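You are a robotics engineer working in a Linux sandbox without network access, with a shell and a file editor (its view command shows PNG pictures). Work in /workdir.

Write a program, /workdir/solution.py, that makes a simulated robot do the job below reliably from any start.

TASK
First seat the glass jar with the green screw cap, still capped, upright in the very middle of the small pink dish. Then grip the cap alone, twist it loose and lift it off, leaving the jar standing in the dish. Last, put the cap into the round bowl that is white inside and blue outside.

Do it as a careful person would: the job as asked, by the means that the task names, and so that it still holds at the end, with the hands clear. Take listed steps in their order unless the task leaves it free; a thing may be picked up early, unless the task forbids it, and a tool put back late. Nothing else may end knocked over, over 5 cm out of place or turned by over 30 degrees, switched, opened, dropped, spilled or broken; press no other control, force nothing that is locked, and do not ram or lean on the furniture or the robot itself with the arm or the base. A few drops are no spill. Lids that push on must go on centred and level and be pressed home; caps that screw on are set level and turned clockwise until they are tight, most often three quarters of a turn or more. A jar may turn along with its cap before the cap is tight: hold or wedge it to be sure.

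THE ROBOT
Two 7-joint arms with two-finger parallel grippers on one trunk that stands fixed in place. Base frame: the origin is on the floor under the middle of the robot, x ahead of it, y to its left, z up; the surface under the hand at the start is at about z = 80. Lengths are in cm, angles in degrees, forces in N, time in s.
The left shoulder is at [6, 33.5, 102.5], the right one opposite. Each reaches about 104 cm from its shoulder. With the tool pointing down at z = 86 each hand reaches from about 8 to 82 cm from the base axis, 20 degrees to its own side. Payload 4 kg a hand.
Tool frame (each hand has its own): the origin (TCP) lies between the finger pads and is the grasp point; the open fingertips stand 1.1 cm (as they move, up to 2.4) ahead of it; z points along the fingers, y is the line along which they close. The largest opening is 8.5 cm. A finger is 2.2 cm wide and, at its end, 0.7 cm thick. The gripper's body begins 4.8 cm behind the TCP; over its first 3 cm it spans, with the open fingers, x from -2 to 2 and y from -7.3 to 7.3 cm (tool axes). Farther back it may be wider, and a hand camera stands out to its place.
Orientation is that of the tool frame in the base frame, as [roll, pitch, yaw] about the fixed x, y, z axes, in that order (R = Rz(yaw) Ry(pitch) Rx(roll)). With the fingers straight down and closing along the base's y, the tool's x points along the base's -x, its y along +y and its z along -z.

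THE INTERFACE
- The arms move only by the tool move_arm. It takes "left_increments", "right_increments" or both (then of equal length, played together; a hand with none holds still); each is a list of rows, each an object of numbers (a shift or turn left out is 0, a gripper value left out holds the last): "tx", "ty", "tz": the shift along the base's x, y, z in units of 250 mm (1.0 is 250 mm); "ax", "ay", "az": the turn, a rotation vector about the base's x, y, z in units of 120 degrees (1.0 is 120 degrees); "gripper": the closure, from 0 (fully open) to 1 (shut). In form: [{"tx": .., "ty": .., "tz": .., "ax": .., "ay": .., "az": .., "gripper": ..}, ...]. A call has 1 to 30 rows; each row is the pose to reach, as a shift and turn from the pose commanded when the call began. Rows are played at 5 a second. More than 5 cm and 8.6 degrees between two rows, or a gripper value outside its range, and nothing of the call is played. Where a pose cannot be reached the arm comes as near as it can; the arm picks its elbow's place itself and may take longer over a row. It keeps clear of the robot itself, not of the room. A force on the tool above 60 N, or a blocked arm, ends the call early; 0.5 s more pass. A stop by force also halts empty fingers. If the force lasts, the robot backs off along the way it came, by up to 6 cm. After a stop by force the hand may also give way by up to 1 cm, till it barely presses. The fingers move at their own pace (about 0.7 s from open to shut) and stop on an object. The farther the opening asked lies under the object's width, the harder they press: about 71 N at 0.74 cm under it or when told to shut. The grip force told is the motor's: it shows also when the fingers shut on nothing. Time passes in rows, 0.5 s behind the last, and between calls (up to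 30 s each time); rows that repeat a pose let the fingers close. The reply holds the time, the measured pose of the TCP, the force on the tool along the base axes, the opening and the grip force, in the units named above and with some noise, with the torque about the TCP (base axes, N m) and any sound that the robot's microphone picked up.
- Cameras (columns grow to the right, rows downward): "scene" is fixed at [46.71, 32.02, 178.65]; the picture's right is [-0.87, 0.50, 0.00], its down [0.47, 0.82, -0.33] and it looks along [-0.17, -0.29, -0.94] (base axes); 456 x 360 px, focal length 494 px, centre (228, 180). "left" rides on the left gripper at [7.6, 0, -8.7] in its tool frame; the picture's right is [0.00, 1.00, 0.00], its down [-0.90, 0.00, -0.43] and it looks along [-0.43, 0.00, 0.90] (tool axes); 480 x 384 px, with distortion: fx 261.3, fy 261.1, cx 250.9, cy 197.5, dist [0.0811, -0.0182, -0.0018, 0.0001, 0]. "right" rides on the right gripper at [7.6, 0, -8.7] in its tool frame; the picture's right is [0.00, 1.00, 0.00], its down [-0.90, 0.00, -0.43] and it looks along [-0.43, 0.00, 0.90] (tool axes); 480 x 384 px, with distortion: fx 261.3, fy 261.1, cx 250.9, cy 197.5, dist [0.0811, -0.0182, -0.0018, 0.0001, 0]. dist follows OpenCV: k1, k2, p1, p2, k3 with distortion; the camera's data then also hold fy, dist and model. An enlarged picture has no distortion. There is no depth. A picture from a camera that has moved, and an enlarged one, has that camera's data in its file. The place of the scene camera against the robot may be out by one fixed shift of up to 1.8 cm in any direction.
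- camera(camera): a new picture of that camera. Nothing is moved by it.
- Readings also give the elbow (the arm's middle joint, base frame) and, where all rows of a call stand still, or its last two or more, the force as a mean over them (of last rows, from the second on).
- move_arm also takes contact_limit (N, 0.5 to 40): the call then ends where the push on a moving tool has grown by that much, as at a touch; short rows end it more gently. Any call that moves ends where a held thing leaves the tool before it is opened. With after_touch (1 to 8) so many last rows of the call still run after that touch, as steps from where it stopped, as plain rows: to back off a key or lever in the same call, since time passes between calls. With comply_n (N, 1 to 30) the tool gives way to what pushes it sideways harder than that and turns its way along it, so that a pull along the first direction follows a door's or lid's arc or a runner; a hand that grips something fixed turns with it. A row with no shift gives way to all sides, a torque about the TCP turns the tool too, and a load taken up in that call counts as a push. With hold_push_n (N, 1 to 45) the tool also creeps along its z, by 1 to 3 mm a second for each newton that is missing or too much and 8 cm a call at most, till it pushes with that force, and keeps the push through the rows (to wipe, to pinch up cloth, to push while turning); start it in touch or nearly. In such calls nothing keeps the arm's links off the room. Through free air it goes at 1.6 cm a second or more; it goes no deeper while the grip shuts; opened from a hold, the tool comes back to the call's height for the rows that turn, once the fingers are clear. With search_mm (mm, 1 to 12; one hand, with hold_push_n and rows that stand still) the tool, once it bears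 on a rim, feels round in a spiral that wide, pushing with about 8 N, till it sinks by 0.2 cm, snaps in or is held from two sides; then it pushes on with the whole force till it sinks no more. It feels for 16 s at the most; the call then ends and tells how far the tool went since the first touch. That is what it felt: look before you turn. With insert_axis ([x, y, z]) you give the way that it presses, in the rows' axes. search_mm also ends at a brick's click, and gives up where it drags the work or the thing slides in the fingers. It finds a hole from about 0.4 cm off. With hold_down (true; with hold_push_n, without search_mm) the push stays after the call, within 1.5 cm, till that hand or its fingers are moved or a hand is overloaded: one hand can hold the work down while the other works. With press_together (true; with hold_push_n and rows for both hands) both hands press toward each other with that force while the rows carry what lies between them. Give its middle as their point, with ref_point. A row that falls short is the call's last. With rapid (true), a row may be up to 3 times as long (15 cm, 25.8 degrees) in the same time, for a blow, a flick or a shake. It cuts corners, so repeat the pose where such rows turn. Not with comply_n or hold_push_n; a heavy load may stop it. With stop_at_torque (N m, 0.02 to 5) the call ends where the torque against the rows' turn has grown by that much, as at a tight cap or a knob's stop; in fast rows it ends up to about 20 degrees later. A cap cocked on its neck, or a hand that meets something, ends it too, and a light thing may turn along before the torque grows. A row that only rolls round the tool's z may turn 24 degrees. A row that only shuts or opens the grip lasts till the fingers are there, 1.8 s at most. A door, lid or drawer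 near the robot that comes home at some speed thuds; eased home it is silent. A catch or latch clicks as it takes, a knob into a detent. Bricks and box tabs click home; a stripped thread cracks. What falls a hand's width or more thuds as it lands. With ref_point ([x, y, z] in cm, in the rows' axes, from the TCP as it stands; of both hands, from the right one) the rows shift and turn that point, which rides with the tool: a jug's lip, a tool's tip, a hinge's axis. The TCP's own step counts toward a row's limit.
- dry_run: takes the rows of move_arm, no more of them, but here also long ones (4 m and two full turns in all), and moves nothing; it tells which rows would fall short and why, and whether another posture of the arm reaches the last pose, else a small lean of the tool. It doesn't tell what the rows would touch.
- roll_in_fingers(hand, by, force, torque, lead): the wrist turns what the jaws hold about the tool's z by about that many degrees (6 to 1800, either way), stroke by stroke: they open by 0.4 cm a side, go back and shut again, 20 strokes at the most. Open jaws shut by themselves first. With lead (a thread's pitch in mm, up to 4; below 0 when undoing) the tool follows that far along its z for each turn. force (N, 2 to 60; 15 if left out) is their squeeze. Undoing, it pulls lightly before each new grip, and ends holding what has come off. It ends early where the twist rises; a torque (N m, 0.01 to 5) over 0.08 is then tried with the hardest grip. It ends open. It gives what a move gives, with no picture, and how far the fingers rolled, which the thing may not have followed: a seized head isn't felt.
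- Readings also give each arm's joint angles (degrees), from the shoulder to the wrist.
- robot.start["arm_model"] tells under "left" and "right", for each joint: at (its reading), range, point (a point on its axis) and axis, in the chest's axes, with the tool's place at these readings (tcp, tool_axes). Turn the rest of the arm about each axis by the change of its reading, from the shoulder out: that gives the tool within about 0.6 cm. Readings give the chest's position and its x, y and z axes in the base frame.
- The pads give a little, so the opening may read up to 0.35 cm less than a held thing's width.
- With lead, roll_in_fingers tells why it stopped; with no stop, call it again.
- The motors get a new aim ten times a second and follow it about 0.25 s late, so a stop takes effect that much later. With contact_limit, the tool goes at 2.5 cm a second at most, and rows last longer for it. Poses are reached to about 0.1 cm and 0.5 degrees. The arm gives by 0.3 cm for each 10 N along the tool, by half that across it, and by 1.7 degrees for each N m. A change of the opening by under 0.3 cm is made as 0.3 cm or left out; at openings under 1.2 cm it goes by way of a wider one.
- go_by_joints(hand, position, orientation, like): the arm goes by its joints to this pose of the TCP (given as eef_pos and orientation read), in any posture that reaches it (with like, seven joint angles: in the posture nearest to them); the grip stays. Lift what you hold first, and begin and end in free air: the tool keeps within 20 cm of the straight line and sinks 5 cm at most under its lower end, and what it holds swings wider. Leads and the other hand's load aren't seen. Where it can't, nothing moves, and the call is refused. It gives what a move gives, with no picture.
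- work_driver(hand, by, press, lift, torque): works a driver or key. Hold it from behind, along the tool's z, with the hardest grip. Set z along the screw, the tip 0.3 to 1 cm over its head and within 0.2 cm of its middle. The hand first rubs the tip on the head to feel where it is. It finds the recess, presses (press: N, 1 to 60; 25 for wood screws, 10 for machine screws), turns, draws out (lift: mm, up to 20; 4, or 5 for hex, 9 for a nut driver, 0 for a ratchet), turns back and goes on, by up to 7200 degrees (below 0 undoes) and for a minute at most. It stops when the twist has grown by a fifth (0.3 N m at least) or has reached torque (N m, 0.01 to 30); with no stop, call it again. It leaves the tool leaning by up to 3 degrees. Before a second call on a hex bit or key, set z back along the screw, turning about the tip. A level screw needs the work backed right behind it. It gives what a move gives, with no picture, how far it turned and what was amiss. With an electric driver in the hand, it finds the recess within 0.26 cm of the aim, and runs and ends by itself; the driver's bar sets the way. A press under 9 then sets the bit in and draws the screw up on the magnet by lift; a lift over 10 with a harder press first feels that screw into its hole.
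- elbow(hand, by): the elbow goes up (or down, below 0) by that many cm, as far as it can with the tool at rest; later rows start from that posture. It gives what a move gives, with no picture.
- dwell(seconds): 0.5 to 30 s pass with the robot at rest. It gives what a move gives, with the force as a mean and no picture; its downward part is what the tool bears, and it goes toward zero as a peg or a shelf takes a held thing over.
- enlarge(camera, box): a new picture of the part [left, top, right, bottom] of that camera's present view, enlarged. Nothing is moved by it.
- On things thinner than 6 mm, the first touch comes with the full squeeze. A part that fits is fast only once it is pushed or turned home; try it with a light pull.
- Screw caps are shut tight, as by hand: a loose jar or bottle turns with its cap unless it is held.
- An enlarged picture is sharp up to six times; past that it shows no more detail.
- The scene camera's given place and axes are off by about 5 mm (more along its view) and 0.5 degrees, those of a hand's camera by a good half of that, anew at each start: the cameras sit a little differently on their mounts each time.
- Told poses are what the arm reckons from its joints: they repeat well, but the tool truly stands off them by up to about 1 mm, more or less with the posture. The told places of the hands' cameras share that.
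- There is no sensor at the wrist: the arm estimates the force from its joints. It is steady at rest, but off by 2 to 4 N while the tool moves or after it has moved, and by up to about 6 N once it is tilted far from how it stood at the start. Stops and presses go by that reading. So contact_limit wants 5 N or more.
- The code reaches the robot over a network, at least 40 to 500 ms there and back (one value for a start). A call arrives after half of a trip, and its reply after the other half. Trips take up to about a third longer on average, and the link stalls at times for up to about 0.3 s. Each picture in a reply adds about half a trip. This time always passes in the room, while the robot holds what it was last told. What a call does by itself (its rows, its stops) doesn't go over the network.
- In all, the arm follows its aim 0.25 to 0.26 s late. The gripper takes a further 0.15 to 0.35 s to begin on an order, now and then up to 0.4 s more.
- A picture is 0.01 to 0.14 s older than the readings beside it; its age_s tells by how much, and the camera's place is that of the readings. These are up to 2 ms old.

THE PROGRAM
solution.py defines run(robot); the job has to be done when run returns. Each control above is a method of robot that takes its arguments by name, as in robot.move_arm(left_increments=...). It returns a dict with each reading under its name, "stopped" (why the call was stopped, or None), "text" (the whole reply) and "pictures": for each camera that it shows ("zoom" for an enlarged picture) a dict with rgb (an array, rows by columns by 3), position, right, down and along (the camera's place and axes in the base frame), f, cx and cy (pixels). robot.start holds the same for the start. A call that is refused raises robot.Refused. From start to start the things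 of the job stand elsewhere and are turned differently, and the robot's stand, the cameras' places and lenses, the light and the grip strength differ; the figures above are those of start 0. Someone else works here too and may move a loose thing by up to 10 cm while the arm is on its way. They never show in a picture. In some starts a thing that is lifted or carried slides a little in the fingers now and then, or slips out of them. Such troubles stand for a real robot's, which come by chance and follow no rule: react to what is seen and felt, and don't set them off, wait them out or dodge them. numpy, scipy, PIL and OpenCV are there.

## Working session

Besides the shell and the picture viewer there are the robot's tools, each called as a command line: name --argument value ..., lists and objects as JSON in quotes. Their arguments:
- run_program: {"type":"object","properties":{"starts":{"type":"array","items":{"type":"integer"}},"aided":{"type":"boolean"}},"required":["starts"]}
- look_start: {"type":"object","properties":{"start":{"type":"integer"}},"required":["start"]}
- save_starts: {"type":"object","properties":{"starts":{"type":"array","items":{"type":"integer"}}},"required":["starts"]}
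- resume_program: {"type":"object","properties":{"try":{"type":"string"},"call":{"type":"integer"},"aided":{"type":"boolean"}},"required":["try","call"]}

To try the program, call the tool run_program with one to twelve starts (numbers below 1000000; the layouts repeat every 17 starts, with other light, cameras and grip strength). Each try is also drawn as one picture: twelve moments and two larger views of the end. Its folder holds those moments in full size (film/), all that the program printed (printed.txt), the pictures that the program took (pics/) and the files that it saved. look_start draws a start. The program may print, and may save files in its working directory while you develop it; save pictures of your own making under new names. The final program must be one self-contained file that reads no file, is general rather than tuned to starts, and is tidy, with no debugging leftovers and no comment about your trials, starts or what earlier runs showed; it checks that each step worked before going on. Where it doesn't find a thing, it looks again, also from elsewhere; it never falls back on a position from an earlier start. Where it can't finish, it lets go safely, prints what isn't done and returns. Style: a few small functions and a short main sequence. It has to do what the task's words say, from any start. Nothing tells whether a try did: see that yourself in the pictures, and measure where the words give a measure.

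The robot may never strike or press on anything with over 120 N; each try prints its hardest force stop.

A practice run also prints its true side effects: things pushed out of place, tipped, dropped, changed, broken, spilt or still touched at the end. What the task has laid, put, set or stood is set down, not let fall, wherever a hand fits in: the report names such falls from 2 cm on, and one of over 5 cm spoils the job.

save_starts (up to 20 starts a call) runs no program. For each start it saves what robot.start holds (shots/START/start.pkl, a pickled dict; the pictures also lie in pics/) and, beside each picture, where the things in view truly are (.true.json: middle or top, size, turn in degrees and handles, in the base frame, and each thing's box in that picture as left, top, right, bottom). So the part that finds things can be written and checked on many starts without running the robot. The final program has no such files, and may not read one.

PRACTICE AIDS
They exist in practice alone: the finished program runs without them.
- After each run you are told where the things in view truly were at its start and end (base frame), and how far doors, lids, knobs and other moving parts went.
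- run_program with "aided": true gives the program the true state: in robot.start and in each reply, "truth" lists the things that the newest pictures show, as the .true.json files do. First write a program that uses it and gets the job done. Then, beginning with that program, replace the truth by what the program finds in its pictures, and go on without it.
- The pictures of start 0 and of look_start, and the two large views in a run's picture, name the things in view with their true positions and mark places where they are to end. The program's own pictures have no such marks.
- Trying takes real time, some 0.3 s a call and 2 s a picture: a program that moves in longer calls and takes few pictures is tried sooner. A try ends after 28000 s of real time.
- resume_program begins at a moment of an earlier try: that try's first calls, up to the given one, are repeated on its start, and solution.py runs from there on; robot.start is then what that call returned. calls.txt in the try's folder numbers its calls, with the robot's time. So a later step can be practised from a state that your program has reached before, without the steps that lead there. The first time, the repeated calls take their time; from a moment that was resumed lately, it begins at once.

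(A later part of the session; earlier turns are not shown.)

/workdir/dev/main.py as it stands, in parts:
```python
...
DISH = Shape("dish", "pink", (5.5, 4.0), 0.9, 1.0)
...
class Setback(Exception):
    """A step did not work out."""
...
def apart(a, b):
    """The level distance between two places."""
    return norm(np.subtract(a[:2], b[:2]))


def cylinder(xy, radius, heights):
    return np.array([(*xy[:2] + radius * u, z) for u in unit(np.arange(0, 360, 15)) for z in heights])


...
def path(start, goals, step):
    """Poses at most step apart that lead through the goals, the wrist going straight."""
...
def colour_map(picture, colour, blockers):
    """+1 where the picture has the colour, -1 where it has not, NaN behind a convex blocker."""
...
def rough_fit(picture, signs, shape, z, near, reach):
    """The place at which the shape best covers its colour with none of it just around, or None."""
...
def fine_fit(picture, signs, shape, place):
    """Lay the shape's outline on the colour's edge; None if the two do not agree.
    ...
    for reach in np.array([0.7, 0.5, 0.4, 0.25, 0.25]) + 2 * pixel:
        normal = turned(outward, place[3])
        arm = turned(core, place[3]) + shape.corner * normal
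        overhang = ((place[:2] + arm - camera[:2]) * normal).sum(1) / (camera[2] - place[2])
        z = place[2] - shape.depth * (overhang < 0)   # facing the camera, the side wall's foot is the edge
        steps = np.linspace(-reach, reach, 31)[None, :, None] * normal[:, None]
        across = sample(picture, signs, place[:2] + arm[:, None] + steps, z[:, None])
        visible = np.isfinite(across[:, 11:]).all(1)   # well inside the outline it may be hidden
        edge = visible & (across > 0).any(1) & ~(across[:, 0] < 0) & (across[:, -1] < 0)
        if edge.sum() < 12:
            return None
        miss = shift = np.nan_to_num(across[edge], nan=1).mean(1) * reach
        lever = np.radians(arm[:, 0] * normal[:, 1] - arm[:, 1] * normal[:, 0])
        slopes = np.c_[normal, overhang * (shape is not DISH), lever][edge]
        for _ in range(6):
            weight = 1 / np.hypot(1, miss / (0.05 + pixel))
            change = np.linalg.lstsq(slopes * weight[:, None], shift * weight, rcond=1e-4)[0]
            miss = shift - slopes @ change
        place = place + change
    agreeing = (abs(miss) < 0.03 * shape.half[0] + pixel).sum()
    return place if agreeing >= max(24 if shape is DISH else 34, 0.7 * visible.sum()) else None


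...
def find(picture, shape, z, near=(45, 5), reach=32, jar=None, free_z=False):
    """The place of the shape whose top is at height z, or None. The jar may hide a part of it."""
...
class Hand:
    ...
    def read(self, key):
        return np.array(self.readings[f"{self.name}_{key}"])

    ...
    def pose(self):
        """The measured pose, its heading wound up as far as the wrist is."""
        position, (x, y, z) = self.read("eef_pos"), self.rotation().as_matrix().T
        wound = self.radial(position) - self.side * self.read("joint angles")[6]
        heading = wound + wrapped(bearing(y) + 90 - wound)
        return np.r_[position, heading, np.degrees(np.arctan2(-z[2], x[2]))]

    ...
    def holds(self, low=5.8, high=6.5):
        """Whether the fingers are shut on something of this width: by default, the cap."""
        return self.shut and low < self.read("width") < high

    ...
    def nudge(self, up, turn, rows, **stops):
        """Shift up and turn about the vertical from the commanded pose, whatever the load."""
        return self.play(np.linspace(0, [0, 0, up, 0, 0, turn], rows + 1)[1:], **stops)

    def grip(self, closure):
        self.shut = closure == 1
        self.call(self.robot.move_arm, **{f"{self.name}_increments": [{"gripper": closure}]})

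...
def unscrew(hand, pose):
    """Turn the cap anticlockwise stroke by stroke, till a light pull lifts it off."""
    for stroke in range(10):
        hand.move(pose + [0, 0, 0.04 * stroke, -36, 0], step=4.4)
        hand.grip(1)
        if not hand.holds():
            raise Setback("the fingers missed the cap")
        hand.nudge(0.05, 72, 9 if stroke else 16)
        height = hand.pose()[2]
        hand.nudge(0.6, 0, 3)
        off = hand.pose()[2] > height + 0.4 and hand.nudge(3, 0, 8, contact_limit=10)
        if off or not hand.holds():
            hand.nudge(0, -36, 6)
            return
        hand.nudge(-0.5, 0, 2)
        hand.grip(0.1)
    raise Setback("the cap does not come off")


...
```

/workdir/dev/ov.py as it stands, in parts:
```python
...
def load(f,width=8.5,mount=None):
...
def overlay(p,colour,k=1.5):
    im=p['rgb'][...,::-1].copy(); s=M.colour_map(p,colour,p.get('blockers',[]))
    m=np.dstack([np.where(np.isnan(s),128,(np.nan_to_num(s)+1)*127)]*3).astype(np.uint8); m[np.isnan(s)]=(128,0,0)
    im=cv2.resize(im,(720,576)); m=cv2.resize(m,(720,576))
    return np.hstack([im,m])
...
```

View /workdir/runs/036_start2002/pics/140_right.png

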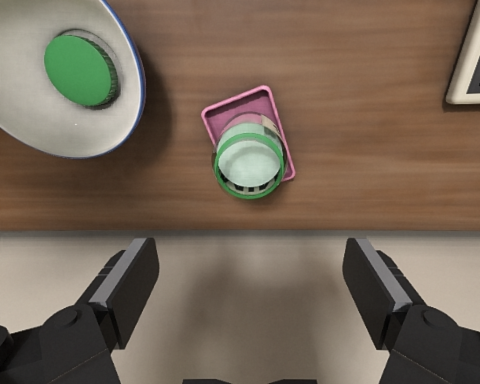

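resume_program --try "036_start1014" --call 87 --aided true

```text
start 1014: the program ran to its end; ended at 173 s after 2 calls; force stops 0; side effects: mint jar is still touched; mint jar/cap is still touched; picture: runs/039_start1014/film.png
truly, at the start (base frame, cm): mint jar middle [53.2, 5.8, 85.4], turned 174.0 degrees; jewellery dish top [44.0, 19.6, 80.3], turned -10.0 degrees; lid middle [53.2, 5.8, 90.4], turned 174.0 degrees; cereal bowl top [34.4, 1.8, 80.8], turned 20.0 degrees; calculator divide key middle [43.7, 32.9, 82.4], slid to -0.0 (shut 0.0, open 0.2); calculator times key middle [40.5, 32.9, 82.4], slid to -0.0 (shut 0.0, open 0.2); calculator nine key middle [43.7, 36.3, 82.4], slid to -0.0 (shut 0.0, open 0.2); calculator six key middle [40.5, 36.3, 82.4], slid to -0.0 (shut 0.0, open 0.2); calculator minus key middle [37.3, 32.9, 82.4], slid to -0.0 (shut 0.0, open 0.2); calculator eight key middle [43.7, 39.7, 82.4], slid to -0.0 (shut 0.0, open 0.2); calculator three key middle [37.3, 36.3, 82.4], slid to -0.0 (shut 0.0, open 0.2); calculator five key middle [40.5, 39.7, 82.4], slid to -0.0 (shut 0.0, open 0.2); cereal bowl middle [34.4, 1.8, 83.4], turned 20.0 degrees; calculator plus key middle [34.1, 32.9, 82.4], slid to -0.0 (shut 0.0, open 0.2); calculator middle [42.0, 38.0, 81.1], turned -90.0 degrees; calculator two key middle [37.3, 39.7, 82.4], slid to -0.0 (shut 0.0, open 0.2)
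truly, at the end (base frame, cm): mint jar middle [44.2, 19.4, 85.8], turned 173.0 degrees; lid middle [44.3, 19.4, 91.1], turned 100.0 degrees; cereal bowl top [34.4, 1.8, 80.8], turned 20.0 degrees; jewellery dish middle [44.0, 19.4, 80.9], turned -11.0 degrees; calculator minus key middle [37.3, 32.9, 82.4], slid to -0.0 (shut 0.0, open 0.2); calculator plus key middle [34.1, 32.9, 82.4], slid to -0.0 (shut 0.0, open 0.2); calculator middle [42.0, 38.0, 81.1], turned -90.0 degrees; calculator equals key middle [34.1, 36.3, 82.4], slid to -0.0 (shut 0.0, open 0.2); cereal bowl middle [34.4, 1.8, 83.4], turned 20.0 degrees; calculator zero key middle [34.1, 39.7, 82.4], slid to -0.0 (shut 0.0, open 0.2); calculator seven key middle [43.7, 43.1, 82.4], slid to -0.0 (shut 0.0, open 0.2); calculator clear key middle [34.1, 43.1, 82.4], slid to -0.0 (shut 0.0, open 0.2); cased card middle [54.0, 57.0, 80.3], turned -84.0 degrees
truly, parts that move: calculator divide key slides from 0 (shut) to 2 (open) mm: -0 at the start, -0 to -0 on the way, -0 at the end; calculator times key slides from 0 (shut) to 2 (open) mm: -0 at the start, -0 to -0 on the way, -0 at the end; calculator nine key slides from 0 (shut) to 2 (open) mm: -0 at the start, -0 to -0 on the way, -0 at the end; calculator six key slides from 0 (shut) to 2 (open) mm: -0 at the start, -0 to -0 on the way, -0 at the end; calculator minus key slides from 0 (shut) to 2 (open) mm: -0 at the start, -0 to -0 on the way, -0 at the end; calculator eight key slides from 0 (shut) to 2 (open) mm: -0 at the start, -0 to -0 on the way, -0 at the end; calculator three key slides from 0 (shut) to 2 (open) mm: -0 at the start, -0 to -0 on the way, -0 at the end; calculator five key slides from 0 (shut) to 2 (open) mm: -0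 at the start, -0 to -0 on the way, -0 at the end
t 172.9
right_eef_pos [44.04, 19.53, 92.34]
right_orientation [179.8, -0.2, 150.1]
right_force [-6.6, -2.1, 3.8]
right_torque [-0.09, 0.04, 0.1]
right_width 6.03
right_grip_force 56.1
left_eef_pos [43.98, 19.96, 86.0]
left_force [6.2, 2.7, 4.0]
left_torque [-0.56, 0.01, 0.13]
left_width 7.17
stopped None
{'name': 'mint jar', 'centre': [44.2, 19.4, 85.8], 'size': [7.2, 7.2, 10.8], 'yaw': 173.0, 'tilt': 0, 'foot_top_z': [80.4, 91.2]}
{'name': 'lid', 'centre': [44.3, 19.4, 91.1], 'size': [6.1, 6.1, 1.5], 'yaw': 100.0, 'tilt': 0, 'foot_top_z': [90.4, 91.9]}
```

resume_program --try "036_start1014" --call 93 --aided true

```text
start 1014: the program ran to its end; ended at 184 s after 2 calls; force stops 0; side effects: mint jar is still touched; mint jar/cap is still touched; picture: runs/040_start1014/film.png
truly, at the start (base frame, cm): mint jar middle [53.2, 5.8, 85.4], turned 174.0 degrees; jewellery dish top [44.0, 19.6, 80.3], turned -10.0 degrees; lid middle [53.2, 5.8, 90.4], turned 174.0 degrees; cereal bowl top [34.4, 1.8, 80.8], turned 20.0 degrees; calculator divide key middle [43.7, 32.9, 82.4], slid to -0.0 (shut 0.0, open 0.2); calculator times key middle [40.5, 32.9, 82.4], slid to -0.0 (shut 0.0, open 0.2); calculator nine key middle [43.7, 36.3, 82.4], slid to -0.0 (shut 0.0, open 0.2); calculator six key middle [40.5, 36.3, 82.4], slid to -0.0 (shut 0.0, open 0.2); calculator minus key middle [37.3, 32.9, 82.4], slid to -0.0 (shut 0.0, open 0.2); calculator eight key middle [43.7, 39.7, 82.4], slid to -0.0 (shut 0.0, open 0.2); calculator three key middle [37.3, 36.3, 82.4], slid to -0.0 (shut 0.0, open 0.2); calculator five key middle [40.5, 39.7, 82.4], slid to -0.0 (shut 0.0, open 0.2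); cereal bowl middle [34.4, 1.8, 83.4], turned 20.0 degrees; calculator plus key middle [34.1, 32.9, 82.4], slid to -0.0 (shut 0.0, open 0.2); calculator middle [42.0, 38.0, 81.1], turned -90.0 degrees; calculator two key middle [37.3, 39.7, 82.4], slid to -0.0 (shut 0.0, open 0.2)
truly, at the end (base frame, cm): mint jar middle [44.3, 19.4, 85.8], turned 173.0 degrees; lid middle [44.4, 19.4, 91.1], turned 172.0 degrees; cereal bowl top [34.4, 1.8, 80.8], turned 20.0 degrees; jewellery dish middle [44.0, 19.4, 80.9], turned -11.0 degrees; calculator minus key middle [37.3, 32.9, 82.4], slid to -0.0 (shut 0.0, open 0.2); calculator plus key middle [34.1, 32.9, 82.4], slid to -0.0 (shut 0.0, open 0.2); calculator middle [42.0, 38.0, 81.1], turned -90.0 degrees; calculator equals key middle [34.1, 36.3, 82.4], slid to -0.0 (shut 0.0, open 0.2); cereal bowl middle [34.4, 1.8, 83.4], turned 20.0 degrees; calculator zero key middle [34.1, 39.7, 82.4], slid to -0.0 (shut 0.0, open 0.2); calculator seven key middle [43.7, 43.1, 82.4], slid to -0.0 (shut 0.0, open 0.2); calculator clear key middle [34.1, 43.1, 82.4], slid to -0.0 (shut 0.0, open 0.2); cased card middle [54.0, 57.0, 80.3], turned -84.0 degrees
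truly, parts that move: calculator divide key slides from 0 (shut) to 2 (open) mm: -0 at the start, -0 to -0 on the way, -0 at the end; calculator times key slides from 0 (shut) to 2 (open) mm: -0 at the start, -0 to -0 on the way, -0 at the end; calculator nine key slides from 0 (shut) to 2 (open) mm: -0 at the start, -0 to -0 on the way, -0 at the end; calculator six key slides from 0 (shut) to 2 (open) mm: -0 at the start, -0 to -0 on the way, -0 at the end; calculator minus key slides from 0 (shut) to 2 (open) mm: -0 at the start, -0 to -0 on the way, -0 at the end; calculator eight key slides from 0 (shut) to 2 (open) mm: -0 at the start, -0 to -0 on the way, -0 at the end; calculator three key slides from 0 (shut) to 2 (open) mm: -0 at the start, -0 to -0 on the way, -0 at the end; calculator five key slides from 0 (shut) to 2 (open) mm: -0 at the start, -0 to -0 on the way, -0 at the end
t 183.7
right_eef_pos [43.99, 19.59, 92.28]
right_orientation [179.9, -0.2, 149.8]
right_force [-6.7, -1.3, 1.8]
right_torque [-0.18, -0.09, 0.05]
right_width 6.03
right_grip_force 55.5
left_eef_pos [44.03, 19.97, 85.87]
left_force [6.8, 4.3, -1.2]
left_torque [-0.93, 0.03, -0.18]
left_width 7.17
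stopped None
{'name': 'mint jar', 'centre': [44.3, 19.4, 85.8], 'size': [7.2, 7.2, 10.8], 'yaw': 173.0, 'tilt': 1, 'foot_top_z': [80.4, 91.3]}
{'name': 'lid', 'centre': [44.4, 19.4, 91.1], 'size': [6.1, 6.1, 1.5], 'yaw': 172.0, 'tilt': 0, 'foot_top_z': [90.3, 91.9]}
```

resume_program --try "036_start1014" --call 94 --aided true

```text
start 1014: the program ran to its end; ended at 185 s after 2 calls; force stops 0; side effects: mint jar is still touched; mint jar/cap is still touched; picture: runs/041_start1014/film.png
truly, at the start (base frame, cm): mint jar middle [53.2, 5.8, 85.4], turned 174.0 degrees; jewellery dish top [44.0, 19.6, 80.3], turned -10.0 degrees; lid middle [53.2, 5.8, 90.4], turned 174.0 degrees; cereal bowl top [34.4, 1.8, 80.8], turned 20.0 degrees; calculator divide key middle [43.7, 32.9, 82.4], slid to -0.0 (shut 0.0, open 0.2); calculator times key middle [40.5, 32.9, 82.4], slid to -0.0 (shut 0.0, open 0.2); calculator nine key middle [43.7, 36.3, 82.4], slid to -0.0 (shut 0.0, open 0.2); calculator six key middle [40.5, 36.3, 82.4], slid to -0.0 (shut 0.0, open 0.2); calculator minus key middle [37.3, 32.9, 82.4], slid to -0.0 (shut 0.0, open 0.2); calculator eight key middle [43.7, 39.7, 82.4], slid to -0.0 (shut 0.0, open 0.2); calculator three key middle [37.3, 36.3, 82.4], slid to -0.0 (shut 0.0, open 0.2); calculator five key middle [40.5, 39.7, 82.4], slid to -0.0 (shut 0.0, open 0.2); cereal bowl middle [34.4, 1.8, 83.4], turned 20.0 degrees; calculator plus key middle [34.1, 32.9, 82.4], slid to -0.0 (shut 0.0, open 0.2); calculator middle [42.0, 38.0, 81.1], turned -90.0 degrees; calculator two key middle [37.3, 39.7, 82.4], slid to -0.0 (shut 0.0, open 0.2)
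truly, at the end (base frame, cm): mint jar middle [44.3, 19.4, 85.8], turned 173.0 degrees; lid middle [44.4, 19.3, 91.5], turned 172.0 degrees; cereal bowl top [34.4, 1.8, 80.8], turned 20.0 degrees; jewellery dish middle [44.0, 19.4, 80.9], turned -11.0 degrees; calculator minus key middle [37.3, 32.9, 82.4], slid to -0.0 (shut 0.0, open 0.2); calculator plus key middle [34.1, 32.9, 82.4], slid to -0.0 (shut 0.0, open 0.2); calculator middle [42.0, 38.0, 81.1], turned -90.0 degrees; calculator equals key middle [34.1, 36.3, 82.4], slid to -0.0 (shut 0.0, open 0.2); cereal bowl middle [34.4, 1.8, 83.4], turned 20.0 degrees; calculator zero key middle [34.1, 39.7, 82.4], slid to -0.0 (shut 0.0, open 0.2); calculator seven key middle [43.7, 43.1, 82.4], slid to -0.0 (shut 0.0, open 0.2); calculator clear key middle [34.1, 43.1, 82.4], slid to -0.0 (shut 0.0, open 0.2); cased card middle [54.0, 57.0, 80.3], turned -84.0 degrees
truly, parts that move: calculator divide key slides from 0 (shut) to 2 (open) mm: -0 at the start, -0 to -0 on the way, -0 at the end; calculator times key slides from 0 (shut) to 2 (open) mm: -0 at the start, -0 to -0 on the way, -0 at the end; calculator nine key slides from 0 (shut) to 2 (open) mm: -0 at the start, -0 to -0 on the way, -0 at the end; calculator six key slides from 0 (shut) to 2 (open) mm: -0 at the start, -0 to -0 on the way, -0 at the end; calculator minus key slides from 0 (shut) to 2 (open) mm: -0 at the start, -0 to -0 on the way, -0 at the end; calculator eight key slides from 0 (shut) to 2 (open) mm: -0 at the start, -0 to -0 on the way, -0 at the end; calculator three key slides from 0 (shut) to 2 (open) mm: -0 at the start, -0 to -0 on the way, -0 at the end; calculator five key slides from 0 (shut) to 2 (open) mm: -0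 at the start, -0 to -0 on the way, -0 at the end
t 184.9
right_eef_pos [44.05, 19.52, 92.62]
right_orientation [179.9, -0.1, 149.9]
right_force [-4.9, -0.4, -1.8]
right_torque [-0.14, 0.03, 0.03]
right_width 6.03
right_grip_force 55.5
left_eef_pos [43.99, 19.96, 85.87]
left_force [6.5, 3.6, -1.1]
left_torque [-0.81, 0.12, -0.19]
left_width 7.17
stopped None
{'name': 'mint jar', 'centre': [44.2, 19.4, 85.8], 'size': [7.2, 7.2, 10.8], 'yaw': 173.0, 'tilt': 1, 'foot_top_z': [80.4, 91.3]}
{'name': 'lid', 'centre': [44.4, 19.3, 91.5], 'size': [6.1, 6.1, 1.5], 'yaw': 172.0, 'tilt': 0, 'foot_top_z': [90.7, 92.2]}
```

resume_program --try "036_start1014" --call 117 --aided true

```text
start 1014: the program ran to its end; ended at 228 s after 2 calls; force stops 0; side effects: mint jar is still touched; mint jar/cap is still touched; picture: runs/042_start1014/film.png
truly, at the start (base frame, cm): mint jar middle [53.2, 5.8, 85.4], turned 174.0 degrees; jewellery dish top [44.0, 19.6, 80.3], turned -10.0 degrees; lid middle [53.2, 5.8, 90.4], turned 174.0 degrees; cereal bowl top [34.4, 1.8, 80.8], turned 20.0 degrees; calculator divide key middle [43.7, 32.9, 82.4], slid to -0.0 (shut 0.0, open 0.2); calculator times key middle [40.5, 32.9, 82.4], slid to -0.0 (shut 0.0, open 0.2); calculator nine key middle [43.7, 36.3, 82.4], slid to -0.0 (shut 0.0, open 0.2); calculator six key middle [40.5, 36.3, 82.4], slid to -0.0 (shut 0.0, open 0.2); calculator minus key middle [37.3, 32.9, 82.4], slid to -0.0 (shut 0.0, open 0.2); calculator eight key middle [43.7, 39.7, 82.4], slid to -0.0 (shut 0.0, open 0.2); calculator three key middle [37.3, 36.3, 82.4], slid to -0.0 (shut 0.0, open 0.2); calculator five key middle [40.5, 39.7, 82.4], slid to -0.0 (shut 0.0, open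 0.2); cereal bowl middle [34.4, 1.8, 83.4], turned 20.0 degrees; calculator plus key middle [34.1, 32.9, 82.4], slid to -0.0 (shut 0.0, open 0.2); calculator middle [42.0, 38.0, 81.1], turned -90.0 degrees; calculator two key middle [37.3, 39.7, 82.4], slid to -0.0 (shut 0.0, open 0.2)
truly, at the end (base frame, cm): mint jar middle [44.5, 19.4, 85.9], turned 174.0 degrees; lid middle [44.7, 19.4, 91.2], turned 61.0 degrees; cereal bowl top [34.4, 1.8, 80.8], turned 20.0 degrees; jewellery dish middle [43.9, 19.4, 80.9], turned -12.0 degrees; calculator minus key middle [37.3, 32.9, 82.4], slid to -0.0 (shut 0.0, open 0.2); calculator plus key middle [34.1, 32.9, 82.4], slid to -0.0 (shut 0.0, open 0.2); calculator middle [42.0, 38.0, 81.1], turned -90.0 degrees; calculator equals key middle [34.1, 36.3, 82.4], slid to -0.0 (shut 0.0, open 0.2); cereal bowl middle [34.4, 1.8, 83.4], turned 20.0 degrees; calculator zero key middle [34.1, 39.7, 82.4], slid to -0.0 (shut 0.0, open 0.2); calculator seven key middle [43.7, 43.1, 82.4], slid to -0.0 (shut 0.0, open 0.2); calculator clear key middle [34.1, 43.1, 82.4], slid to -0.0 (shut 0.0, open 0.2); cased card middle [54.0, 57.0, 80.3], turned -84.0 degrees
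truly, parts that move: calculator divide key slides from 0 (shut) to 2 (open) mm: -0 at the start, -0 to -0 on the way, -0 at the end; calculator times key slides from 0 (shut) to 2 (open) mm: -0 at the start, -0 to -0 on the way, -0 at the end; calculator nine key slides from 0 (shut) to 2 (open) mm: -0 at the start, -0 to -0 on the way, -0 at the end; calculator six key slides from 0 (shut) to 2 (open) mm: -0 at the start, -0 to -0 on the way, -0 at the end; calculator minus key slides from 0 (shut) to 2 (open) mm: -0 at the start, -0 to -0 on the way, -0 at the end; calculator eight key slides from 0 (shut) to 2 (open) mm: -0 at the start, -0 to -0 on the way, -0 at the end; calculator three key slides from 0 (shut) to 2 (open) mm: -0 at the start, -0 to -0 on the way, -0 at the end; calculator five key slides from 0 (shut) to 2 (open) mm: -0 at the start, -0 to -0 on the way, -0 at the end
t 227.4
right_eef_pos [44.26, 19.61, 92.65]
right_orientation [179.5, 0.2, 150.0]
right_force [-10.6, -1.7, 7.6]
right_torque [-0.01, 0.28, -0.08]
right_width 6.12
right_grip_force 56.1
left_eef_pos [44.24, 20.02, 85.86]
left_force [11.8, 3.0, -0.3]
left_torque [-0.96, 0.33, 0.04]
left_width 7.17
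stopped None
{'name': 'mint jar', 'centre': [44.5, 19.4, 85.9], 'size': [7.2, 7.2, 10.8], 'yaw': 174.0, 'tilt': 1, 'foot_top_z': [80.4, 91.4]}
{'name': 'lid', 'centre': [44.7, 19.4, 91.2], 'size': [6.1, 6.1, 1.5], 'yaw': 61.0, 'tilt': 1, 'foot_top_z': [90.3, 92.0]}
```

```bash
cd /workdir; sed -n 306,327p dev/main.py; cat > dev/ev10.py <<'EOF'
import glob,re,ast
pat=re.compile(r"#(\d+) move (\w) (\d+) t (\S+) (\[.*?\]) (\[.*?\]) F (\[.*?\]) Tz (\S+) w (\S+)")
for f in sorted(glob.glob('/workdir/runs/0[12]*/log.txt'))[-26:]:
    L=open(f).read().split('UNSCREW')
    if len(L)<2: continue
    seg=L[1].split('RELEASE_JAR')[0]
    R=[(int(m[3]),ast.literal_eval(m[5]),ast.literal_eval(m[7]),m[2]) for m in pat.finditer(seg)]
    out=[]
    for a,b in zip(R,R[1:]):
        if b[0]==3 and a[0] in (9,16) and b[1][2]>a[1][2]:
            out.append('%.2f %+.1f>%+.1f (%.0f)'%(b[1][2]-a[1][2],a[2][2],b[2][2],(a[2][0]**2+a[2][1]**2)**.5))
    print(f.split('/')[3], R[0][3], ' | '.join(out))
EOF
python3 dev/ev10.py
```

```text
    def lower_to(self, z):
        """Go down gently, to this height or to a touch."""
        pose = self.pose()
        self.follow(path(pose, [np.r_[pose[:2], z, pose[3:]]], 0.35), contact_limit=7)

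    def nudge(self, up, turn, rows, **stops):
        """Shift up and turn about the vertical from the commanded pose, whatever the load."""
        return self.play(np.linspace(0, [0, 0, up, 0, 0, turn], rows + 1)[1:], **stops)

    def grip(self, closure):
        self.shut = closure == 1
        self.call(self.robot.move_arm, **{f"{self.name}_increments": [{"gripper": closure}]})

    def let_go(self):
        """Set down what the hand holds from above, open the fingers and raise them."""
        if self.holds():
            self.lower_to(LOWEST)
        if self.shut:
            self.grip(0.15)
        self.rise_to(CLEAR)
        self.grip(0)

020_start14 r 0.14 +1.3>-6.6 (2) | 0.20 +0.3>-8.4 (0) | 0.10 +2.9>-5.4 (0) | 0.61 +0.9>-1.0 (1)
020_start15 l 0.09 +3.7>-4.6 (3) | 0.24 +1.6>-8.4 (1) | 0.24 -0.3>-10.0 (2) | 0.58 +1.0>-1.8 (2)
020_start16 r 0.13 +2.0>-8.0 (2) | 0.20 +3.9>-7.8 (3) | 0.11 +3.1>-8.6 (2) | 0.47 +2.5>-1.5 (1)
020_start2 l 0.32 -0.5>-8.6 (1) | 0.27 +0.4>-7.0 (1) | 0.32 -0.1>-7.2 (2) | 0.53 +1.9>-1.5 (2)
020_start4 l 0.24 +1.8>-7.9 (3) | 0.30 -0.6>-8.8 (2) | 0.25 -0.5>-7.7 (1) | 0.60 +1.5>-1.1 (1)
025_start14 r 0.16 +1.2>-9.1 (0) | 0.17 +2.6>-7.4 (3) | 0.18 +2.4>-8.2 (1) | 0.46 +3.1>-0.1 (2)
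025_start16 r 0.21 +1.6>-9.6 (4) | 0.07 +3.9>-4.7 (6) | 0.21 +0.2>-8.5 (3) | 0.45 +3.0>-1.6 (4)
025_start2 l 0.22 +3.6>-7.3 (1) | 0.23 -1.2>-7.2 (4) | 0.28 +1.3>-8.7 (2) | 0.53 +2.7>-0.5 (0)
025_start3 r 0.15 +0.7>-11.5 (2) | 0.18 -1.3>-9.1 (0) | 0.11 +1.6>-8.9 (2) | 0.50 +1.6>-0.9 (3)
027_start1006 r 0.15 +0.0>-8.8 (1) | 0.19 +1.0>-9.0 (1) | 0.06 +3.0>-3.7 (4) | 0.62 +1.0>-0.5 (1)
```

```bash
cd /workdir; cat dev/ov.py; cat runs/036_start2002/pics/140_right.json; cat runs/036_start2002/printed.txt; tail -12 runs/036_start2002/calls.txt
```

```text
import sys,json,cv2,numpy as np
sys.path.insert(0,'/workdir/dev'); import main as M
from scipy.spatial.transform import Rotation
def load(f,width=8.5,mount=None):
    j=json.load(open(f[:-4]+'.json')); p={k:(np.array(v) if isinstance(v,list) else v) for k,v in j.items()}
    p['rgb']=cv2.imread(f)[...,::-1].copy()
    if 'scene' not in f:
        A=np.array([[0,1,0],[-0.9026,0,-0.4305],[-0.4305,0,0.9026]]).T   # cam axes in tool
        R=np.column_stack([p['right'],p['down'],p['along']])@A.T; P=p['position']-R@[7.6,0,-8.7]
        h=M.Hand(None,'left',{'left_width':width}); h.shut=width<6.6
        p['blockers']=[P+np.array(b)@R.T for b in h.blockers()]; p['tcp']=P; p['R']=R
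        if mount is not None:
            p['position']=p['position']+R@mount[:3]
            for a in ('right','down','along'): p[a]=Rotation.from_rotvec(R@np.radians(mount[3:])).apply(p[a])
    return p
def overlay(p,colour,k=1.5):
    im=p['rgb'][...,::-1].copy(); s=M.colour_map(p,colour,p.get('blockers',[]))
    m=np.dstack([np.where(np.isnan(s),128,(np.nan_to_num(s)+1)*127)]*3).astype(np.uint8); m[np.isnan(s)]=(128,0,0)
    im=cv2.resize(im,(720,576)); m=cv2.resize(m,(720,576))
    return np.hstack([im,m])
if __name__=='__main__':
    a=sys.argv[1:]; cv2.imwrite('/workdir/dev/a.png',np.vstack([overlay(load(a[k],float(a[k+1])),a[k+2]) for k in range(0,len(a),3)]))
{"position": [48.43, 9.77, 111.7], "right": [0.0019, 1.0, -0.0004], "down": [0.9022, -0.0016, 0.4314], "along": [0.4314, -0.0012, -0.9022], "f": 261.3, "cx": 250.9, "cy": 197.5, "fy": 261.1, "dist": [0.0811, -0.0182, -0.0018, 0.0001, 0], "model": "radial", "age_s": 0.022}Giving up: the dish is not where it was expected. Not done: see that the jar is still seated and draw back.
102 228.8 s camera
103 233.8 s move_arm
104 237.2 s move_arm
105 238.6 s move_arm
106 241.4 s move_arm
107 242.8 s move_arm
108 243.1 s camera
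109 243.6 s camera
110 246.6 s move_arm
111 246.9 s camera
112 248.2 s move_arm
113 249.2 s move_arm
```

```bash
cd /workdir; cat > /tmp/t.py <<'EOF'
import sys; sys.path.insert(0,'/workdir/dev')
from ov import *
p=load('/workdir/runs/036_start2002/pics/140_right.png')
m=M.find(p,M.MOUTH,M.MOUTH_RING,(56,10),12); print(m,p['tcp'])
jar=np.r_[p['tcp'][:2],M.SEATED_TOP,0]
for j in (jar,np.r_[m[:2],M.SEATED_TOP,0],np.r_[m[:2],90.6,0]):
    bl=p['blockers']+[M.cylinder(j,3.8,(j[2],j[2]-11.2))]
    s=M.colour_map(p,'pink',bl); r=M.rough_fit(p,s,M.DISH,M.DISH_RIM,j[:2],12); print(r, M.fine_fit(p,s,M.DISH,r))
p['blockers']=p['blockers']+[M.cylinder(jar,3.8,(jar[2],jar[2]-11.2))]
o=overlay(p,'pink')
a=o[90:330,270:480]; b=o[90:330,990:1200]
cv2.imwrite('/workdir/dev/a.png',cv2.resize(np.hstack([a,b]),None,fx=2.5,fy=2.5))
EOF
python3 /tmp/t.py
```

```text
[ 5.60345868e+01  9.54544326e+00  8.97000000e+01 -5.29383800e-20] [ 56.03889549   9.75166764 103.00710475]
[56.03889549  9.50166764 81.8        18.        ] [55.99237952  9.66495757 81.8        19.99914771]
[56.0345868   9.54544326 81.8        18.        ] [55.9894729   9.687884   81.8        20.24300596]
[56.0345868   9.54544326 81.8        18.        ] [55.99006694  9.69168576 81.8        20.21307463]
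```

View /workdir/dev/a.png

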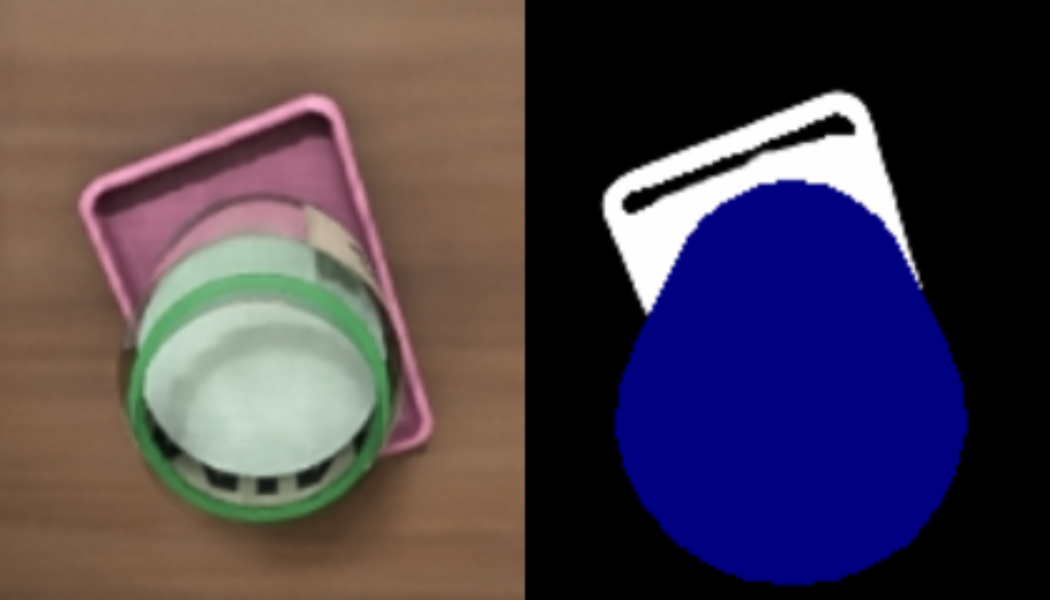

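```bash
cd /workdir; cat > /tmp/t.py <<'EOF'
import sys; sys.path.insert(0,'/workdir/dev')
from ov import *
rng=np.random.default_rng(0); bad=0
for k in range(60):
    mount=np.r_[rng.normal(0,.3,3),0,0,0]
    p=load('/workdir/runs/036_start2002/pics/140_right.png',mount=mount)
    j=np.r_[p['tcp'][:2],M.SEATED_TOP,0]
    bl=p['blockers']+[M.cylinder(j,3.8,(j[2],j[2]-11.2))]
    s=M.colour_map(p,'pink',bl); r=M.rough_fit(p,s,M.DISH,M.DISH_RIM,j[:2],12); f=M.fine_fit(p,s,M.DISH,r)
    if f is None or abs(f[3]-20)>4: print(mount[:3].round(2), r.round(2), f); bad+=1
print(bad)
EOF
python3 /tmp/t.py
```

```text
[-0.7  -0.07 -0.37] [56.79  9.5  81.8  18.  ] None
[-0.09  0.44  0.59] [56.04 10.   81.8  18.  ] None
[-0.13 -0.35  0.52] [56.04  9.25 81.8  18.  ] None
[-0.66  0.02  0.21] [56.54  9.5  81.8  18.  ] None
[ 0.3  -0.19  0.55] [55.79  9.5  81.8  18.  ] None
[-0.19 -0.11 -0.33] [56.29  9.5  81.8  18.  ] None
[ 0.39 -0.23  0.51] [55.54  9.5  81.8  18.  ] None
[-0.09  0.47 -0.13] [56.04 10.25 81.8  24.  ] None
[ 0.05 -0.18 -0.4 ] [56.04  9.25 81.8  18.  ] None
[-0.42  0.15  0.3 ] [56.54  9.75 81.8  18.  ] None
[ 0.1  -0.11 -0.57] [56.04  9.5  81.8  18.  ] None
[-0.15 -0.   -0.45] [56.29  9.5  81.8  18.  ] None
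[-0.16 -0.07  0.54] [56.04  9.5  81.8  18.  ] None
[-0.01  0.03 -0.45] [56.04  9.5  81.8  18.  ] None
[0.49 0.28 0.32] [55.54 10.   81.8  18.  ] None
[ 0.18 -0.05 -0.44] [55.79  9.5  81.8  18.  ] None
16
```

```bash
cd /workdir; sed 's/^    return place if agreeing/    print("vis",visible.sum(),"edge",edge.sum(),"agree",agreeing, np.where(visible)[0], np.where(visible\&~edge)[0])\n    return place if agreeing/' dev/main.py > /tmp/main_dbg.py; cat > /tmp/t.py <<'EOF'
import sys; sys.path.insert(0,'/workdir/dev'); sys.path.insert(0,'/tmp')
from ov import *
import main_dbg as D
for sh in ([0,0,0],[-.09,.44,.59],[-.19,-.11,-.33],[.05,-.18,-.4],[-.16,-.07,.54]):
    mount=np.r_[sh,0,0,0]
    p=load('/workdir/runs/036_start2002/pics/140_right.png',mount=mount)
    j=np.r_[p['tcp'][:2],M.SEATED_TOP,0]
    bl=p['blockers']+[M.cylinder(j,3.8,(j[2],j[2]-11.2))]
    s=M.colour_map(p,'pink',bl); r=M.rough_fit(p,s,M.DISH,M.DISH_RIM,j[:2],12); f=D.fine_fit(p,s,D.DISH,r); print(sh,f)
EOF
python3 /tmp/t.py
```

```text
vis 53 edge 52 agree 52 [32 33 34 35 36 37 38 39 40 41 42 43 44 45 46 47 48 49 50 51 52 53 54 55
 56 57 58 59 60 61 62 63 64 65 66 67 68 69 70 71 72 73 74 75 76 77 78 79
 80 81 82 83 84] [43]
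[0, 0, 0] [55.99237952  9.66495757 81.8        19.99914771]
vis 60 edge 37 agree 37 [15 16 18 26 27 28 29 30 31 32 33 34 35 36 37 38 39 40 41 42 43 44 45 46
 47 48 49 50 51 52 53 54 55 56 57 58 59 60 61 62 63 64 65 66 67 68 69 70
 71 72 73 74 75 76 77 78 79 80 81 82] [48 49 50 51 52 53 54 55 56 57 60 61 62 63 64 65 66 67 69 70 71 72 73]
[-0.09, 0.44, 0.59] None
vis 55 edge 20 agree 20 [33 34 35 36 37 38 39 40 41 42 43 44 45 46 47 48 49 50 51 52 53 54 55 56
 57 58 59 60 61 62 63 64 65 66 67 68 69 70 71 72 73 74 75 76 77 78 79 80
 81 82 83 84 85 86 87] [40 44 45 46 47 48 49 50 51 52 53 54 55 56 57 58 59 60 61 62 63 64 65 66
 67 68 69 70 71 72 73 74 75 76 77]
[-0.19, -0.11, -0.33] None
vis 52 edge 36 agree 36 [35 36 37 38 39 40 41 42 43 44 45 46 47 48 49 50 51 52 53 54 55 56 57 58
 59 60 61 62 63 64 65 66 67 68 69 70 71 72 73 74 75 76 77 78 79 80 81 82
 83 84 85 86] [44 45 46 47 48 49 50 51 52 53 54 55 56 57 75 76]
[0.05, -0.18, -0.4] None
vis 50 edge 28 agree 28 [35 36 37 38 39 40 41 42 43 44 45 46 47 48 49 50 51 52 53 54 55 56 57 58
 59 60 61 62 63 64 65 66 67 68 69 70 71 72 73 74 75 76 77 78 79 80 81 82
 83 84] [48 49 50 51 52 54 55 56 57 60 61 62 63 64 65 66 67 69 70 71 72 73]
[-0.16, -0.07, 0.54] None
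```

```bash
cd /workdir; cp dev/main.py /tmp/main_old.py; python3 - <<'EOF'
s=open('dev/main.py').read()
a="""        edge = visible & (across > 0).any(1) & ~(across[:, 0] < 0) & (across[:, -1] < 0)
"""
b="""        if shape is DISH:   # its inner wall may lie in shade, so only the outermost edge counts
            across = np.fmax.accumulate(across[:, ::-1], axis=1)[:, ::-1]
"""+a
assert a in s
open('dev/main.py','w').write(s.replace(a,b))
EOF
cat > dev/ev11.py <<'EOF'
import sys,glob; sys.path.insert(0,'/workdir/dev'); sys.path.insert(0,'/tmp')
from ov import *
import main_old as O
from multiprocessing import Pool
def one(f):
    p=load(f); jar=None
    if 'scene' not in f:
        held=abs(p['tcp'][2]-94.7)<.3
        if held: p=load(f,6.05)
        for z in ([p['tcp'][2]-.3] if held else [M.SEATED_TOP,M.JAR_TOP]):
            jar=M.find(p,M.CAP,z,free_z=False)
            if jar is not None: break
    else: jar=M.find(p,M.CAP,M.JAR_TOP)
    return f,O.find(p,O.DISH,O.DISH_RIM,jar=jar),M.find(p,M.DISH,M.DISH_RIM,jar=jar)
if __name__=='__main__':
    fs=sorted(glob.glob('/workdir/runs/0[23]6_*/pics/*.png'))
    R=Pool().map(one,fs,8); d=[]
    for f,a,b in R:
        if (a is None)!=(b is None): print(f[14:],a is not None and a.round(1),b is not None and b.round(1))
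        elif a is not None:
            d.append(M.apart(a,b))
            if d[-1]>.12: print('diff',f[14:],a.round(2),b.round(2))
    print(len(R),len(d),np.percentile(d,[50,90,99,100]))
EOF
nproc; time python3 dev/ev11.py
```

```text
2
diff 026_start1007/pics/056_left.png [ 48.69  14.19  81.8  105.82] [ 48.52  14.14  81.8  105.63]
026_start1007/pics/065_left.png False [ 48.5  14.1  81.8 105.4]
036_start1011/pics/058_left.png False [39.1 14.7 81.8 30.6]
036_start1011/pics/061_scene.png False [38.9 14.5 81.8 31. ]
036_start1011/pics/073_left.png False [39.2 14.7 81.8 30.3]
642 465 [4.26210744e-06 3.40156215e-03 4.08810059e-02 1.71415751e-01]
real	7m21.425s
user	14m24.796s
sys	0m8.368s
```

```bash
cd /workdir; python3 - <<'EOF'
s=open('dev/main.py').read()
def rep(a,b):
    global s
    assert s.count(a)==1,a
    s=s.replace(a,b)

rep('''        hand.nudge(0.05, 72, 9 if stroke else 16)
        height = hand.pose()[2]
        hand.nudge(0.6, 0, 3)
        off = hand.pose()[2] > height + 0.4 and hand.nudge(3, 0, 8, contact_limit=10)
        if off or not hand.holds():
            hand.nudge(0, -36, 6)
            return
        hand.nudge(-0.5, 0, 2)
        hand.grip(0.1)
    raise Setback("the cap does not come off")
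''','''        hand.nudge(0.05, 72, 9 if stroke else 16)
        pose[:2] = hand.pose()[:2]   # the cap draws the hand toward its axis
        hand.nudge(0.9, 0, 4)
        if hand.read("force")[2] > -6 and hand.nudge(3, 0, 8, contact_limit=10):
            hand.nudge(0, -36, 6)
            return
        hand.nudge(-0.8, 0, 3)
        hand.grip(0.1)
    raise Setback("the cap does not come off")
''')
open('dev/main.py','w').write(s)
EOF
grep -n "or not hand.holds()" /tmp/main_old.py; grep -n "def fetch_cap" -A14 dev/main.py
```

```text
658:        if off or not hand.holds():
707:def fetch_cap(hand, places):
708-    """Pick the cap up again from where it fell; False if it lies in the bowl."""
709-    hand.let_go()
710-    cap = search(hand, CAP, CAP_ON_TABLE, SEATED_TOP)
711-    places["bowl"] = search(hand, BOWL, BOWL_RIM, jar=places["jar"])
712-    if apart(cap, places["bowl"]) < 5:
713-        return False
714-    hand.move(reach_over(hand, cap, CLEAR, [(places["jar"], 3.6), (places["bowl"], 7.5)]))
715-    grip_cap(hand, cap)
716-    hand.rise_to(CARRY + 1, step=0.5)
717-    return True
718-
719-
720-def centre_over_bowl(hand, places):
721-    """Bring the held cap over the middle of the bowl."""
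```

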